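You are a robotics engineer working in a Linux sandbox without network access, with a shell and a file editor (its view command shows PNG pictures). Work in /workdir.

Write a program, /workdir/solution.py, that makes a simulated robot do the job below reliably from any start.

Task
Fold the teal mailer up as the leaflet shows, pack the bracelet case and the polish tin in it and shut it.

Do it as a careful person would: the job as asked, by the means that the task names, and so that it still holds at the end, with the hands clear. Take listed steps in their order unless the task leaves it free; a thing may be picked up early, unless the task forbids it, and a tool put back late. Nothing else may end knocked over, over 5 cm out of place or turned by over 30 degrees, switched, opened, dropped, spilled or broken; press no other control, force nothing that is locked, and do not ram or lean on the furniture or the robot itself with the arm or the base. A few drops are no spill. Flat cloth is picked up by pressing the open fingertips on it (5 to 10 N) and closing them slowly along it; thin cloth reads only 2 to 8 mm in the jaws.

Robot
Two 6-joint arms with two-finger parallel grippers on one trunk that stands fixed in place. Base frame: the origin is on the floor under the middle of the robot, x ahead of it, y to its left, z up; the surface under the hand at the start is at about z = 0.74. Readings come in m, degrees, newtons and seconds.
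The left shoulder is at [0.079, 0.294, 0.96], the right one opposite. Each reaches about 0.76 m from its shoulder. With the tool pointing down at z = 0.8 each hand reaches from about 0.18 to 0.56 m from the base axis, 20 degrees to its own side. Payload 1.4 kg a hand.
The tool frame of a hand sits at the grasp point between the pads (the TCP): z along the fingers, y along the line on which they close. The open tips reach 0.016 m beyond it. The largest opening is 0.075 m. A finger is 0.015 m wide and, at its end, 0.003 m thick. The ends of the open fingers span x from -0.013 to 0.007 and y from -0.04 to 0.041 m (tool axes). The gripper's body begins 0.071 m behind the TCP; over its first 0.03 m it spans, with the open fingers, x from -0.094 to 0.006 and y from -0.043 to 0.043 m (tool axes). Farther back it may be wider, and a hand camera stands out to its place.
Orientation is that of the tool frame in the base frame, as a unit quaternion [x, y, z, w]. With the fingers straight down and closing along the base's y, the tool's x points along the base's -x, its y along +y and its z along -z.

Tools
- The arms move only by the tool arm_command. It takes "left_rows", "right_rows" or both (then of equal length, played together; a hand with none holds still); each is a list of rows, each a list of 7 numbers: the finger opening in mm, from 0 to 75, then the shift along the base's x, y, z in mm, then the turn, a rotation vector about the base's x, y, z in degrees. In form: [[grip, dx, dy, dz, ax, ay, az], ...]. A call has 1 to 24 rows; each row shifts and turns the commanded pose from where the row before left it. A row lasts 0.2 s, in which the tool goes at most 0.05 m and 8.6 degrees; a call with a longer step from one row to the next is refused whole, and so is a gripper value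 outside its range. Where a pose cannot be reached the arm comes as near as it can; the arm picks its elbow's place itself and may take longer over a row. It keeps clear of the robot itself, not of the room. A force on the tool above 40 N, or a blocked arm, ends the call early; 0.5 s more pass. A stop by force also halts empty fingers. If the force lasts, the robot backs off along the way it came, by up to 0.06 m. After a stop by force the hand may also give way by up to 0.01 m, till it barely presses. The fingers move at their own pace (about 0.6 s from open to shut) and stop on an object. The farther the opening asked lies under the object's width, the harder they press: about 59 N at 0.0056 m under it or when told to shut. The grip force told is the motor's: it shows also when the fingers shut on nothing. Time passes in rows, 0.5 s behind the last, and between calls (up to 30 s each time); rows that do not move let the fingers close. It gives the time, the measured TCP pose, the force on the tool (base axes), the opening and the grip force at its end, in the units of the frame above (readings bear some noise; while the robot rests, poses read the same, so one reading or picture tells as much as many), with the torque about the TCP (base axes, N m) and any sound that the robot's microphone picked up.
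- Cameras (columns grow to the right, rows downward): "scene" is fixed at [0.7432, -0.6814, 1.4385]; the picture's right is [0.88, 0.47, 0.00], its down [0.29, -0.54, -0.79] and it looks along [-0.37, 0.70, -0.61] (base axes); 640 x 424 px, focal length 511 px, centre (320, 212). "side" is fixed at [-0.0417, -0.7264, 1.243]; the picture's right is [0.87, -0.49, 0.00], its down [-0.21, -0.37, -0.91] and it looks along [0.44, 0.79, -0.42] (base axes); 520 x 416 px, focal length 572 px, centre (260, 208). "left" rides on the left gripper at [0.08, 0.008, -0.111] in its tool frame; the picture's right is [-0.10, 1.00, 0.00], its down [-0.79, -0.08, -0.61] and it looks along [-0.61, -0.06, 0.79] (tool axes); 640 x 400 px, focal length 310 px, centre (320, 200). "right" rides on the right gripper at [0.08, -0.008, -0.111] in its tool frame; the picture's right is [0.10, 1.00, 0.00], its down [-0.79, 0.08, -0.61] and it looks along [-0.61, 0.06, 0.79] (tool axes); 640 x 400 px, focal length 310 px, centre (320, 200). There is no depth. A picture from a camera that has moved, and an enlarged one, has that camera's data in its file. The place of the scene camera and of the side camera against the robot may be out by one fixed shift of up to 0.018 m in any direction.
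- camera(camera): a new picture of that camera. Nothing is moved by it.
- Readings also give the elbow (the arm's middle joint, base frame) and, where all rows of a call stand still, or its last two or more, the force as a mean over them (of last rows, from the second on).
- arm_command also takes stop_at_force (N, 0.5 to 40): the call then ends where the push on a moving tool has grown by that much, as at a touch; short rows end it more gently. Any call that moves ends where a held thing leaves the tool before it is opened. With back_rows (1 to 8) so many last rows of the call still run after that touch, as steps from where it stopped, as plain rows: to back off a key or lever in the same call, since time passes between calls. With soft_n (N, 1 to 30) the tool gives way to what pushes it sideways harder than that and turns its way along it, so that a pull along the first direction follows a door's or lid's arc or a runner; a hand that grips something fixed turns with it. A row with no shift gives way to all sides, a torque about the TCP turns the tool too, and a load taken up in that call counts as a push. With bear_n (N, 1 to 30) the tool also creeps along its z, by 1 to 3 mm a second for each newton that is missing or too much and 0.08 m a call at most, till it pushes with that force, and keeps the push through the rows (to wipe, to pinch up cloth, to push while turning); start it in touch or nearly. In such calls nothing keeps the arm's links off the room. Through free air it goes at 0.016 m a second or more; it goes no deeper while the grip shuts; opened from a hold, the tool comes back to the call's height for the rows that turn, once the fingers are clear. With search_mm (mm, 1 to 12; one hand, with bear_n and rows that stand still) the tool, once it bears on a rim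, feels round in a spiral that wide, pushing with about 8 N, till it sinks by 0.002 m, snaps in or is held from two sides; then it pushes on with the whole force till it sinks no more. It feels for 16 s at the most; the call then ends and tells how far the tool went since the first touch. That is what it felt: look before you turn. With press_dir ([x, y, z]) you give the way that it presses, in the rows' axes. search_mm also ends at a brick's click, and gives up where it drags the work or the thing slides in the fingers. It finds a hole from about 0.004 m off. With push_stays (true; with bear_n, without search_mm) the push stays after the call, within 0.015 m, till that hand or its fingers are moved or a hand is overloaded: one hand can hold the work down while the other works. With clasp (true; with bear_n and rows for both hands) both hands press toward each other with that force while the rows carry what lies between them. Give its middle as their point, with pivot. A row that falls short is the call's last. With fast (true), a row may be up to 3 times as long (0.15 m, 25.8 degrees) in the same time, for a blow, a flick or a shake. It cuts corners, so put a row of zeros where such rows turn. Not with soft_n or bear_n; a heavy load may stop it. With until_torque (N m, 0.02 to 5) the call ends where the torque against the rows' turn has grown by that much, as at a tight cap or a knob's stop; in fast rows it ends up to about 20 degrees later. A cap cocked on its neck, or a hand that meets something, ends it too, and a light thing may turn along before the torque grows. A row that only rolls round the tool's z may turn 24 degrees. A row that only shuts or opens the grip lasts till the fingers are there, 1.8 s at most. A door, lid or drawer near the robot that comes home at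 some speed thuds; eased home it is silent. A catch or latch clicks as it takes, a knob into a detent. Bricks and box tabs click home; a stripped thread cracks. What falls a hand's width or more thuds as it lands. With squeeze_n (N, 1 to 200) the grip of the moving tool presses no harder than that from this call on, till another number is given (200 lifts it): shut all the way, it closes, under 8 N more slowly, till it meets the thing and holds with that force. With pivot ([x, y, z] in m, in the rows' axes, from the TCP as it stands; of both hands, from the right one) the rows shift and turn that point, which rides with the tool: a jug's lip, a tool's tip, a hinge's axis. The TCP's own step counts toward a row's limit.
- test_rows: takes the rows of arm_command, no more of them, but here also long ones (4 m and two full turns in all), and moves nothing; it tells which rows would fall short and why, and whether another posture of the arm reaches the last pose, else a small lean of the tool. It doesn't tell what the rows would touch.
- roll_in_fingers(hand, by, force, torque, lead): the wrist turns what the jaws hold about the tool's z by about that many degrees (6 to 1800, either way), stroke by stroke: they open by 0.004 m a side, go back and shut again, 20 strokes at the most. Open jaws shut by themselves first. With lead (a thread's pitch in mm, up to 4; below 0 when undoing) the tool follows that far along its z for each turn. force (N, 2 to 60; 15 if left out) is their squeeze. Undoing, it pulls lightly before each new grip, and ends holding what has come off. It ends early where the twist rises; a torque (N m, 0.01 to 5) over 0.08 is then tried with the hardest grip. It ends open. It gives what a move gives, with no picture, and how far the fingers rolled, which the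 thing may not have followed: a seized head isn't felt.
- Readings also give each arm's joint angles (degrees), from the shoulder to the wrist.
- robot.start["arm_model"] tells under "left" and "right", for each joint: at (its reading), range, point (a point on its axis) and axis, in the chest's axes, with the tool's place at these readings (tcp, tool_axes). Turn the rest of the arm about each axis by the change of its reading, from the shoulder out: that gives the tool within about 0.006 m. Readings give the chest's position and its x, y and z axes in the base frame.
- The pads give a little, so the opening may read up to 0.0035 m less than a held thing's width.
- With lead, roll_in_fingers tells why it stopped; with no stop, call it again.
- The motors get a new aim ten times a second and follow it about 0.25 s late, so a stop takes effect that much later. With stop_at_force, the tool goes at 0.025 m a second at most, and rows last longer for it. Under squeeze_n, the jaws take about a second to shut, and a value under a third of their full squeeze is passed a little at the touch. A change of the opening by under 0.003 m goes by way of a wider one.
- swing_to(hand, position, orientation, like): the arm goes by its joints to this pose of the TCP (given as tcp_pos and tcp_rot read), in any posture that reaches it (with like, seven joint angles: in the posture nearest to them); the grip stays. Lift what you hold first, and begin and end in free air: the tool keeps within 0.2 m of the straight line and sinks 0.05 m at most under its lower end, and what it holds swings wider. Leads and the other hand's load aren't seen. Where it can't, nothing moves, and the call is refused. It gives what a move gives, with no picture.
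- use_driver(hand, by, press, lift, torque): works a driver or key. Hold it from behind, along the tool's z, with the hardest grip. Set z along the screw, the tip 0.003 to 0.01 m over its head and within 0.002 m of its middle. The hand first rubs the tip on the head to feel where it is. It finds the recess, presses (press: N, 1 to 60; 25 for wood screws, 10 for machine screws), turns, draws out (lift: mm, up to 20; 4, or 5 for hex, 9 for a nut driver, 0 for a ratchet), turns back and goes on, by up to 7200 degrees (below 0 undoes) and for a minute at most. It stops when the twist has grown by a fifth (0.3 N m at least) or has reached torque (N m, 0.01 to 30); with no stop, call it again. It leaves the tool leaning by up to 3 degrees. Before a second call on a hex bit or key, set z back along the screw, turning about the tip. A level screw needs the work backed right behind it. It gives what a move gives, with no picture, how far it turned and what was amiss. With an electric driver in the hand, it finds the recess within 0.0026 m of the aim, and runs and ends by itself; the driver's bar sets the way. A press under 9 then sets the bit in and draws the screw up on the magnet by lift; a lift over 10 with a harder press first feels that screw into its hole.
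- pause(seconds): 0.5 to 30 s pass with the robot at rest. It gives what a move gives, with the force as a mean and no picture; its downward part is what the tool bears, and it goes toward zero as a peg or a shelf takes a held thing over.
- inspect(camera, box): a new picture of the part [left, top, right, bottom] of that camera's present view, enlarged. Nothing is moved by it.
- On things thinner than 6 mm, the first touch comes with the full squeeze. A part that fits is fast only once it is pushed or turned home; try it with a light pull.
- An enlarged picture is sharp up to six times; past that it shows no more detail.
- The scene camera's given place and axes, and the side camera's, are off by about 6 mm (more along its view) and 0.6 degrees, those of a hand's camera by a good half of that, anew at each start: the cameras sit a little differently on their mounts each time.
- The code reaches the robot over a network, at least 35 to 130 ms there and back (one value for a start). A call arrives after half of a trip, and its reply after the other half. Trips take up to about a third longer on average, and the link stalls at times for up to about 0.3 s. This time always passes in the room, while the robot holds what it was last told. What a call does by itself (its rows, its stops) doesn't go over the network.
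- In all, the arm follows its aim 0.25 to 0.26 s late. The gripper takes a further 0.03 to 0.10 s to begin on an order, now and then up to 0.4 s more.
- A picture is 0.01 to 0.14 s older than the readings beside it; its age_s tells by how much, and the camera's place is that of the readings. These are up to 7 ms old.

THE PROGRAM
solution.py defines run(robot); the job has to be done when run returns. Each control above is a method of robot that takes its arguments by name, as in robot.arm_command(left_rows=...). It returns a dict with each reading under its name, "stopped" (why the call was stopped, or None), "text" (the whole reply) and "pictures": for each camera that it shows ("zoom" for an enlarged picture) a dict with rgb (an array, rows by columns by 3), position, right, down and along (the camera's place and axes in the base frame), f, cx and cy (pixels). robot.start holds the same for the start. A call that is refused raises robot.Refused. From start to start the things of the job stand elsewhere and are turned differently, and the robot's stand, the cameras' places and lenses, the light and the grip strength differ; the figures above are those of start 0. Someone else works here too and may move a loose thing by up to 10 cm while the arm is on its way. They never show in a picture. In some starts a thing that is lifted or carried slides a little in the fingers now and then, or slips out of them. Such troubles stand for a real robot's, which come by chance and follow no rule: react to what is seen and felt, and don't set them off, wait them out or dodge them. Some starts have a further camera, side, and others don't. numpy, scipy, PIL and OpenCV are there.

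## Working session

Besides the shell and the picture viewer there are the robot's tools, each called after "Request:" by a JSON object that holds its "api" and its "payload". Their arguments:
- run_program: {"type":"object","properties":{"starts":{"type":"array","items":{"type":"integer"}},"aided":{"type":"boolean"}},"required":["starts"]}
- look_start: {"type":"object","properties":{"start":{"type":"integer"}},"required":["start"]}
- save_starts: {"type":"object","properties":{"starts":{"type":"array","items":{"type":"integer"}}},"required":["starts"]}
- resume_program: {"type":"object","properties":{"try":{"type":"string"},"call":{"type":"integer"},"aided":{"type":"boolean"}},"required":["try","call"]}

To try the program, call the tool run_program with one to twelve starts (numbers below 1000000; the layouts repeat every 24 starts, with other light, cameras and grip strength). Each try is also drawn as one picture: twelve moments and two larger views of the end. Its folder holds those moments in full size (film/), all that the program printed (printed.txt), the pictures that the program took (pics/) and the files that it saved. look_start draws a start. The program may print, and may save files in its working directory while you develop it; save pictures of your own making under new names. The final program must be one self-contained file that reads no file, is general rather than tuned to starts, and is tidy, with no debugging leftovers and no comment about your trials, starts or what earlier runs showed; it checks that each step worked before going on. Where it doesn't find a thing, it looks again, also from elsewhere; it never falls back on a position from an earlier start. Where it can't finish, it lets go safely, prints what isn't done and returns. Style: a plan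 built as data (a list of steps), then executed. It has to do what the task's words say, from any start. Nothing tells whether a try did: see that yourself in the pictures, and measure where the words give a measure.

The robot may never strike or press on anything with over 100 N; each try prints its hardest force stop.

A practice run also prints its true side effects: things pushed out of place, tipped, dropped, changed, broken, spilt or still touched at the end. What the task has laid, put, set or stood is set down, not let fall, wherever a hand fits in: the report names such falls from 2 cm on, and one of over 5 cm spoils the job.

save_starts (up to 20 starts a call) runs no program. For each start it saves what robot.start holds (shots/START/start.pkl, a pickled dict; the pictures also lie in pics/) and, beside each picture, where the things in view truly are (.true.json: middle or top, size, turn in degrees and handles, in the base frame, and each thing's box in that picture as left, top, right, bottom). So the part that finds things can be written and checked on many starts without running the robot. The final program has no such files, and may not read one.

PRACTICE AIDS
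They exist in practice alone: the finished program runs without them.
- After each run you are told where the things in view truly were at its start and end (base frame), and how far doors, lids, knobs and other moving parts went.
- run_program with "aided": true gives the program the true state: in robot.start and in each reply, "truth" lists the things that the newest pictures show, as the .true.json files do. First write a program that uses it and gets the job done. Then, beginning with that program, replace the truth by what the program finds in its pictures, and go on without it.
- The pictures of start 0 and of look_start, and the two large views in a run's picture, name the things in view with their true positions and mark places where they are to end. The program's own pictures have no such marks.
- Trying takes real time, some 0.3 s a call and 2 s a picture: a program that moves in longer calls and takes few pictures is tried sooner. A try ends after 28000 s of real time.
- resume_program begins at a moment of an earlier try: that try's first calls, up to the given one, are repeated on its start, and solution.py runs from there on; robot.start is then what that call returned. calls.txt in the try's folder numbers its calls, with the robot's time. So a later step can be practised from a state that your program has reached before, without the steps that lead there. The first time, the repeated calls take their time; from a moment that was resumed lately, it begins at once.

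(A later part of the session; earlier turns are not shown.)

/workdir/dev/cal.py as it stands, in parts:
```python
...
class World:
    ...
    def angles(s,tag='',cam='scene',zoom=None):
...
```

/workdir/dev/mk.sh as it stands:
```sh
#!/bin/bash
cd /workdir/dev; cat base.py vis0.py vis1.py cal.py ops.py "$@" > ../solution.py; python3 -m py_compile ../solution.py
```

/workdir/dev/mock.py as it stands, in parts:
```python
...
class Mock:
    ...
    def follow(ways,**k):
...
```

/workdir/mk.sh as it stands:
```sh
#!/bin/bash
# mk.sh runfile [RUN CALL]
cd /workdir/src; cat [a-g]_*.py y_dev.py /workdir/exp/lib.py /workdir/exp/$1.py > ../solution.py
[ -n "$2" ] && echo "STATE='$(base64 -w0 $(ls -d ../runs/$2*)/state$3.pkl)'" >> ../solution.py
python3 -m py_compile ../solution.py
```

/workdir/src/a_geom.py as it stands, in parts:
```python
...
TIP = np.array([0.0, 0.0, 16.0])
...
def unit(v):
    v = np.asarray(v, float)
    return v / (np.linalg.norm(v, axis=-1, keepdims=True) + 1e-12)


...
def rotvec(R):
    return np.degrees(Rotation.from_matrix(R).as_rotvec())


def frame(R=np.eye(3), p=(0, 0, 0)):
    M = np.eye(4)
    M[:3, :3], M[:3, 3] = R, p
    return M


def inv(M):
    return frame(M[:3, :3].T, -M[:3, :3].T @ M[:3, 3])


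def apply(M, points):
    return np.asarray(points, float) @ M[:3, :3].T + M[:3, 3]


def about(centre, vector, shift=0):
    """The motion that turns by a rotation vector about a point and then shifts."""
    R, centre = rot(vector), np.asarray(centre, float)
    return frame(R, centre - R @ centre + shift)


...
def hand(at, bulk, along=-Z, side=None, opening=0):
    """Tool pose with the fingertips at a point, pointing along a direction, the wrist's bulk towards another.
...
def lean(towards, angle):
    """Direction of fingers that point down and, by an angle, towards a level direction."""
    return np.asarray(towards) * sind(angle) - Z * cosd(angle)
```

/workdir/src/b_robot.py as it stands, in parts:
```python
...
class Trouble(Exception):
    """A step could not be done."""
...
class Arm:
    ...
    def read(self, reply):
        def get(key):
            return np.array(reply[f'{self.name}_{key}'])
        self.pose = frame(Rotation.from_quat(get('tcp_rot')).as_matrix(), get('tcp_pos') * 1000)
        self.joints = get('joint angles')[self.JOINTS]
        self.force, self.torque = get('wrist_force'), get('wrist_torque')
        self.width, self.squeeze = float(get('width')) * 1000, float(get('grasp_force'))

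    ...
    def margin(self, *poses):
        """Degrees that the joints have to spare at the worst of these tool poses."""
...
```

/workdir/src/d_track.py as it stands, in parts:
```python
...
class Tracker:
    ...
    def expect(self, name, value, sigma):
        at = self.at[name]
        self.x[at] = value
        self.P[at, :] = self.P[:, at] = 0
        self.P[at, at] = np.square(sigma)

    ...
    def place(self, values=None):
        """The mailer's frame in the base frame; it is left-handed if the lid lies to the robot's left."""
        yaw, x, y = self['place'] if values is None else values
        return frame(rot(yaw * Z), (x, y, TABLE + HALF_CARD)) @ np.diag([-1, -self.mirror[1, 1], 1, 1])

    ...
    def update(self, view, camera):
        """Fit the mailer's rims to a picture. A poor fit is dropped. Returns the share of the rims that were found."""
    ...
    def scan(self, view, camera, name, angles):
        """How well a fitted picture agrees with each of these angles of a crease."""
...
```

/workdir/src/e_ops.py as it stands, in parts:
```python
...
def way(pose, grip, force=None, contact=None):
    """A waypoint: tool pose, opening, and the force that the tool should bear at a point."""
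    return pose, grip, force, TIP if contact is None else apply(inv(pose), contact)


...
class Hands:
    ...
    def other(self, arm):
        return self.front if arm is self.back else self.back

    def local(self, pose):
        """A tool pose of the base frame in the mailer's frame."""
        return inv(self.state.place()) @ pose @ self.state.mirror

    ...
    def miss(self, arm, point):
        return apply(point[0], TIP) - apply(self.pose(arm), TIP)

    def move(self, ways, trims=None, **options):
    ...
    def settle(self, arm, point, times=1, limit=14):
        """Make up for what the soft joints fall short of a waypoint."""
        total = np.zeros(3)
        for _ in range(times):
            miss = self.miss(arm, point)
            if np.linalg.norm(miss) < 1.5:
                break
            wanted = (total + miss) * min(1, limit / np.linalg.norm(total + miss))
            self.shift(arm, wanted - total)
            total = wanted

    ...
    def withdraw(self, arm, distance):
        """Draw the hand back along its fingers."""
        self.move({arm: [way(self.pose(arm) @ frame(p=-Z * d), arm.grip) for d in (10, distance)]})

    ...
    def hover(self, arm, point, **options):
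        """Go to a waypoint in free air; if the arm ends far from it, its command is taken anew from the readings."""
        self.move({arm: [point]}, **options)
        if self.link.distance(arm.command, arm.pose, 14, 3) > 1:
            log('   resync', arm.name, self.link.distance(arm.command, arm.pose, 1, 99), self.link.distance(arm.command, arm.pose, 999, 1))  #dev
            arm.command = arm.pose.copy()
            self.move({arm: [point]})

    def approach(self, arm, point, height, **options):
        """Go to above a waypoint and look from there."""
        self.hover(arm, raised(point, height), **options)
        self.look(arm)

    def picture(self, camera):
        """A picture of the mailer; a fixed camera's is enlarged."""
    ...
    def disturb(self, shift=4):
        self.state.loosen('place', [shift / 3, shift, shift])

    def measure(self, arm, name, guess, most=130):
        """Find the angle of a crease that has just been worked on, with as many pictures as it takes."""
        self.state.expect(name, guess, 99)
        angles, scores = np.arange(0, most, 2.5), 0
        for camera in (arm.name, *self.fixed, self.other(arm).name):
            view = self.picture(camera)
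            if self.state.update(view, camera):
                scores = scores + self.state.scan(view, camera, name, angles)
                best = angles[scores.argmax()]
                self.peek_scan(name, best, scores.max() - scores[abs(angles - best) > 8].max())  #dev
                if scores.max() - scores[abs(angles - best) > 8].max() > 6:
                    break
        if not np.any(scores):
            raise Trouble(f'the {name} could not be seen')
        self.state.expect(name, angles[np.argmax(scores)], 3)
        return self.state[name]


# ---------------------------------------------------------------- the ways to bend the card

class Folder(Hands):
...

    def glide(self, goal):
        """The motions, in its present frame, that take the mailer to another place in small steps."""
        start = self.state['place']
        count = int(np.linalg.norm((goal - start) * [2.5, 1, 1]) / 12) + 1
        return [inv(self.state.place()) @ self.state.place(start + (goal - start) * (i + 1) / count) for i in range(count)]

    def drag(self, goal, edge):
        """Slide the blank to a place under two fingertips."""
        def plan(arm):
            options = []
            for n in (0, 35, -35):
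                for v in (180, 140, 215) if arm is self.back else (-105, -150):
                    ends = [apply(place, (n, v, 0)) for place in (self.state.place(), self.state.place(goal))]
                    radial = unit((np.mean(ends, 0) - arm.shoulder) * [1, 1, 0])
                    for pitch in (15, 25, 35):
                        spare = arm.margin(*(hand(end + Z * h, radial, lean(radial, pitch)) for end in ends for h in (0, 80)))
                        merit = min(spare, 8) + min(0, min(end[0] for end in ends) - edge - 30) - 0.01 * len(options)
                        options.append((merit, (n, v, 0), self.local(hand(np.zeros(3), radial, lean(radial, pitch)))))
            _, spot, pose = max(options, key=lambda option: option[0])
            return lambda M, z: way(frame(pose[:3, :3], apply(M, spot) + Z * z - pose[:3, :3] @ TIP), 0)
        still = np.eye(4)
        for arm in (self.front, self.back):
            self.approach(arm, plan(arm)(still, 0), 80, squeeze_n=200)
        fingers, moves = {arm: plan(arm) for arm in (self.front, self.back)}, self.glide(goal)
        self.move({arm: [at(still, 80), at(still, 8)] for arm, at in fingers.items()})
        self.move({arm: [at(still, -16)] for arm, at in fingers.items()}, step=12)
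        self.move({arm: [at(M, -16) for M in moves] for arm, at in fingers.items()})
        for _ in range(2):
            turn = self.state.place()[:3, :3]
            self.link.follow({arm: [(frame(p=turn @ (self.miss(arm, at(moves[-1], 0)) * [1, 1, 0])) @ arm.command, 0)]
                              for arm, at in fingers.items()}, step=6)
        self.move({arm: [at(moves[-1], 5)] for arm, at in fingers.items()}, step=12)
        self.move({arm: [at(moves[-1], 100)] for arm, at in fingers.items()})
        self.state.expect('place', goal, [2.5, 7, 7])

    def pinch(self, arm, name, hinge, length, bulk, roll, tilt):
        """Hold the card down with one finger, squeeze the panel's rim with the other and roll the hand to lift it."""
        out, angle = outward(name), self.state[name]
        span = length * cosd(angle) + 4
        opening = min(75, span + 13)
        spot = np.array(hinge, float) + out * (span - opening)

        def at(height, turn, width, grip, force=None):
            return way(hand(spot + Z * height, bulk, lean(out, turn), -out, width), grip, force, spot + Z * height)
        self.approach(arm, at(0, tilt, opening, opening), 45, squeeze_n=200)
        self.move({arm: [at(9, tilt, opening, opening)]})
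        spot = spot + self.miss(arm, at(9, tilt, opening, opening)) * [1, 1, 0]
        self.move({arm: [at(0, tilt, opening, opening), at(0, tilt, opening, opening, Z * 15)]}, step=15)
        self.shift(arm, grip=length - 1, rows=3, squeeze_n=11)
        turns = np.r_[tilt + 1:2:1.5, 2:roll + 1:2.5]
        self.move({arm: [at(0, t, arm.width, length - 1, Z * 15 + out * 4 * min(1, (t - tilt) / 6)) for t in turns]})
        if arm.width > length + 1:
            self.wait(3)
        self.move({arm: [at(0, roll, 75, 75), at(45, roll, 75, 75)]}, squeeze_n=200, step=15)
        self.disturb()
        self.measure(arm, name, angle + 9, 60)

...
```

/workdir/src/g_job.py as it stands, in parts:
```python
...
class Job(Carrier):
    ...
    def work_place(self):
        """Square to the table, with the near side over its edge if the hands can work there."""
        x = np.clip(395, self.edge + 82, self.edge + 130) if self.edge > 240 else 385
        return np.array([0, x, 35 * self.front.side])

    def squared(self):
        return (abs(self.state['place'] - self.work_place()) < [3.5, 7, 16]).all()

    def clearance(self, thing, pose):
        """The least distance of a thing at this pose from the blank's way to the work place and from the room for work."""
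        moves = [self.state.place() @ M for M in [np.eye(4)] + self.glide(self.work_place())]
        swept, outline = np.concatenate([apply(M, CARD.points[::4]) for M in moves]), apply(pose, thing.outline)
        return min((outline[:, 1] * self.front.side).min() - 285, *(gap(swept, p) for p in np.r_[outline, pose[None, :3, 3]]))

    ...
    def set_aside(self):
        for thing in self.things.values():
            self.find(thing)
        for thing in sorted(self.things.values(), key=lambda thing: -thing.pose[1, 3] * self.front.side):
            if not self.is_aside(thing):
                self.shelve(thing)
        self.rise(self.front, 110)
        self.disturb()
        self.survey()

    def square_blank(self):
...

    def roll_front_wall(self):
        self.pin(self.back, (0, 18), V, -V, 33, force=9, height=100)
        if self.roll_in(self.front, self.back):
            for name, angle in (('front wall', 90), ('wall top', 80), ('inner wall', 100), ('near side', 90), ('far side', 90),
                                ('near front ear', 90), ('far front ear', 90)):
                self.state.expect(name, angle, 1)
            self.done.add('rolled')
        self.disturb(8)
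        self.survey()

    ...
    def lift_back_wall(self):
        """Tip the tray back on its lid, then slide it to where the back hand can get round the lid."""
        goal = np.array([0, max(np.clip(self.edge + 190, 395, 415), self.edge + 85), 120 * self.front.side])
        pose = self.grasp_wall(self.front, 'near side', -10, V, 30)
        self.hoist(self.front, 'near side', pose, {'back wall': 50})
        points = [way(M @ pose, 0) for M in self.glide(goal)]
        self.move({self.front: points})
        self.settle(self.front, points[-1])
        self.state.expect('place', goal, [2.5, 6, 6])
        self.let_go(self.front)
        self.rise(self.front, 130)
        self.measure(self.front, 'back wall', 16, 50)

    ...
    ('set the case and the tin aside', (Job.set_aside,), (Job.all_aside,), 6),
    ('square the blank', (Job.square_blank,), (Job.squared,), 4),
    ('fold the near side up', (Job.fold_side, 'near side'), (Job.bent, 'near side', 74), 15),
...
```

View /workdir/pics/m.png

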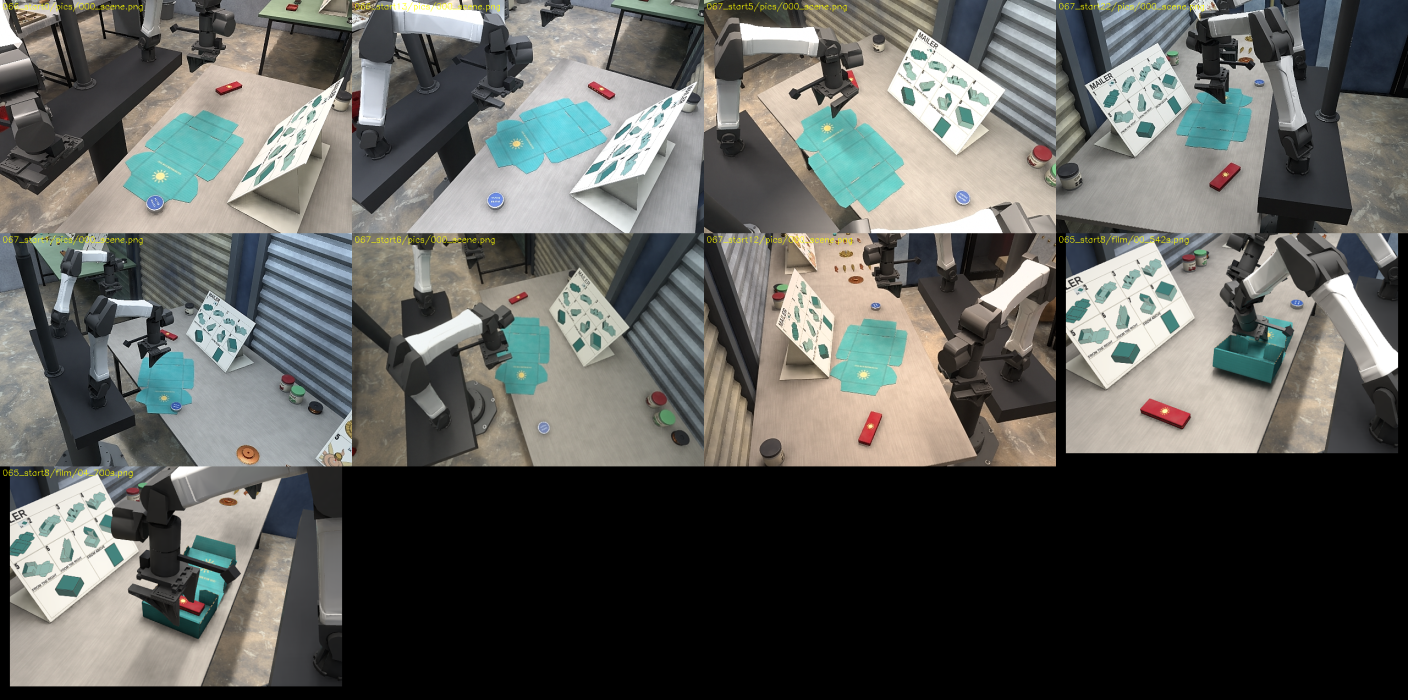

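```bash
cd /workdir; python3 - <<'Q'
s=open('src/e_ops.py').read()
i=s.index("    def glide("); k=s.index("    def pinch(")
s=s[:i]+'''    def glide(self, goal):
        """The motions, in its present frame, that first turn the mailer about its middle and then shift it to a place."""
        whole = inv(self.state.place()) @ self.state.place(goal)
        spin, middle = rotvec(whole[:3, :3]), 38 * V
        shift = apply(whole, middle) - middle
        return ([about(middle, spin * s) for s in np.linspace(0, 1, int(abs(spin[2]) / 4) + 2)],
                [about(middle, spin, shift * s) for s in np.linspace(0, 1, int(np.linalg.norm(shift) / 12) + 2)])

    def drag(self, goal, edge):
        """Slide the blank to a place under two fingertips."""
        def plan(arm):
            options, (turning, shifting) = [], self.glide(goal)
            for n in (0, 35, -35):
                for v in (180, 140, 215) if arm is self.back else (-105, -150):
                    ends = [apply(self.state.place() @ M, (n, v, 0)) for M in (turning[0], *shifting[::len(shifting) - 1])]
                    radial = unit((np.mean(ends, 0) - arm.shoulder) * [1, 1, 0])
                    for pitch in (10, 20, 32):
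                        spare = arm.margin(*(hand(end + Z * h, radial, lean(radial, pitch)) for end in ends for h in (0, 80)))
                        merit = min(spare, 8) + min(0, min(end[0] for end in ends) - edge - 30) - 0.01 * len(options)
                        options.append((merit, (n, v, 0), self.local(hand(np.zeros(3), radial, lean(radial, pitch)))))
            _, spot, pose = max(options, key=lambda option: option[0])
            return lambda M, z=0, force=None: way(frame(pose[:3, :3], apply(M, spot) + Z * z - pose[:3, :3] @ TIP), 0, force)
        still = np.eye(4)
        for arm in (self.front, self.back):
            self.approach(arm, plan(arm)(still), 80, squeeze_n=200)
        fingers, phases = {arm: plan(arm) for arm in (self.front, self.back)}, self.glide(goal)
        self.move({arm: [at(still, 80), at(still, 8)] for arm, at in fingers.items()})
        self.move({arm: [at(still), at(still, 0, Z * 5)] for arm, at in fingers.items()}, step=12)
        for moves in phases:
            ways = {arm: [at(M, 0, Z * 5 - np.clip((at(moves[-1])[0] - at(moves[0])[0])[:3, 3] / 4, -2.5, 2.5)) for M in moves]
                    for arm, at in fingers.items()}
            self.move(ways)
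            for _ in range(2):
                turn = self.state.place()[:3, :3]
                self.link.follow({arm: [(frame(p=turn @ (self.miss(arm, points[-1]) * [1, 1, 0])) @ arm.command, 0)]
                                  for arm, points in ways.items()}, step=6)
        self.move({arm: [at(moves[-1], 5)] for arm, at in fingers.items()}, step=12)
        self.move({arm: [at(moves[-1], 100)] for arm, at in fingers.items()})
        self.state.expect('place', goal, [2.5, 7, 7])

'''+s[k:]
s=s.replace("""        self.disturb()
        self.measure(arm, name, angle + 9, 60)
""","""        self.hover(arm, way(hand(hinge + 90 * Z - 85 * bulk, bulk, lean(bulk, 5)), 75))
        self.disturb()
        self.measure(arm, name, angle + 9, 60)
""")
s=s.replace("""            if np.linalg.norm(miss) < 1.5:
                break
""","""            if np.linalg.norm(miss) > 45:
                raise Trouble(f'the {arm.name} hand did not get to its place')
            if np.linalg.norm(miss) < 1.5:
                break
""")
i=s.index("        angles, scores = np.arange(0, most, 2.5), 0"); k=s.index("# ---------------------------------------------------------------- the ways to bend")
s=s[:i]+'''        angles = np.arange(0, most, 2.5)
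        scores, seen = -np.minimum(((angles - guess) / 12) ** 2, 3), False
        for camera in (arm.name, *self.fixed, self.other(arm).name, None):
            if camera is None:
                self.withdraw(arm, 60)
            view = self.picture(camera := camera or arm.name)
            if self.state.update(view, camera):
                scores, seen = scores + self.state.scan(view, camera, name, angles), True
                best = angles[scores.argmax()]
                self.peek_scan(name, best, scores.max() - scores[abs(angles - best) > 8].max())  #dev
                if scores.max() - scores[abs(angles - best) > 8].max() > 7:
                    break
        if not seen:
            raise Trouble(f'the {name} could not be seen')
        self.state.expect(name, angles[scores.argmax()], 3)
        return self.state[name]


'''+s[k:]
open('src/e_ops.py','w').write(s)
s=open('src/g_job.py').read()
s=s.replace("for M in [np.eye(4)] + self.glide(self.work_place())]","for phase in self.glide(self.work_place()) for M in phase]")
s=s.replace("points = [way(M @ pose, 0) for M in self.glide(goal)]","points = [way(M @ pose, 0) for phase in self.glide(goal) for M in phase]")
s=s.replace("< [3.5, 7, 16]).all()","< np.array([3, 6, 14]) * (1 + 0.3 * self.attempt)).all()")
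s=s.replace("(Job.squared,), 4)","(Job.squared,), 6)")
s=s.replace("""    def roll_front_wall(self):
""","""    def roll_front_wall(self):
        self.hover(self.front, way(hand((0, -200, 100), -N, lean(V, 20)), 0))
""")
open('src/g_job.py','w').write(s)
Q
python3 --version; python3 dev/m4.py | sed 's/\. */ /g; s/  */ /g; s/ \]/]/g; s/\[ /[/g' | awk '{print $1, $(NF-2), $(NF-1), $NF}' | tr '\n' ';'; ./mk.sh b
```

```text
Python 3.13.15
0 1 14l4 18r4;1 1 15l3 4l3;2 1 15r3 17l3;3 1 16l4 10l3;4 1 15l3 18r4;5 1 13r4 17l3;6 1 11l4 18r4;7 1 8l3 18l3;8 1 13l4 18r4;9 1 16r4 16r3;10 1 18r4 18r4;11 1 18r4 18r4;12 1 -7r3 14l3;13 1 18r4 18r4;14 1 18r4 14r3;15 1 16r4 12l3;16 1 15l4 16r3;17 1 18r4 16l3;18 1 18r4 6l3;19 1 2l3 9l3;20 1 18r4 18r4;21 1 18r4 18r4;22 1 3r3 18r4;23 1 5r3 11r3;
```

```bash
cd /workdir; wc -l src/*.py exp/b.py; cat mk.sh; cat exp/b.py; ls runs | tail -8
```

```text
   85 src/a_geom.py
  138 src/b_robot.py
  181 src/c_card.py
  331 src/d_track.py
  559 src/e_ops.py
  141 src/f_pack.py
  327 src/g_job.py
  102 src/y_dev.py
    4 exp/b.py
 1868 total
#!/bin/bash
# mk.sh runfile [RUN CALL]
cd /workdir/src; cat [a-g]_*.py y_dev.py /workdir/exp/lib.py /workdir/exp/$1.py > ../solution.py
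[ -n "$2" ] && echo "STATE='$(base64 -w0 $(ls -d ../runs/$2*)/state$3.pkl)'" >> ../solution.py
python3 -m py_compile ../solution.py
def run(robot):
    if robot.start['time']<1:
        j=begin(robot,Job); steps_run(j,0,99); return
    j=restore(robot); steps_run(j,FIRST,LAST)
066_start13
066_start22
066_start5
067_start1
067_start12
067_start22
067_start5
067_start6
```

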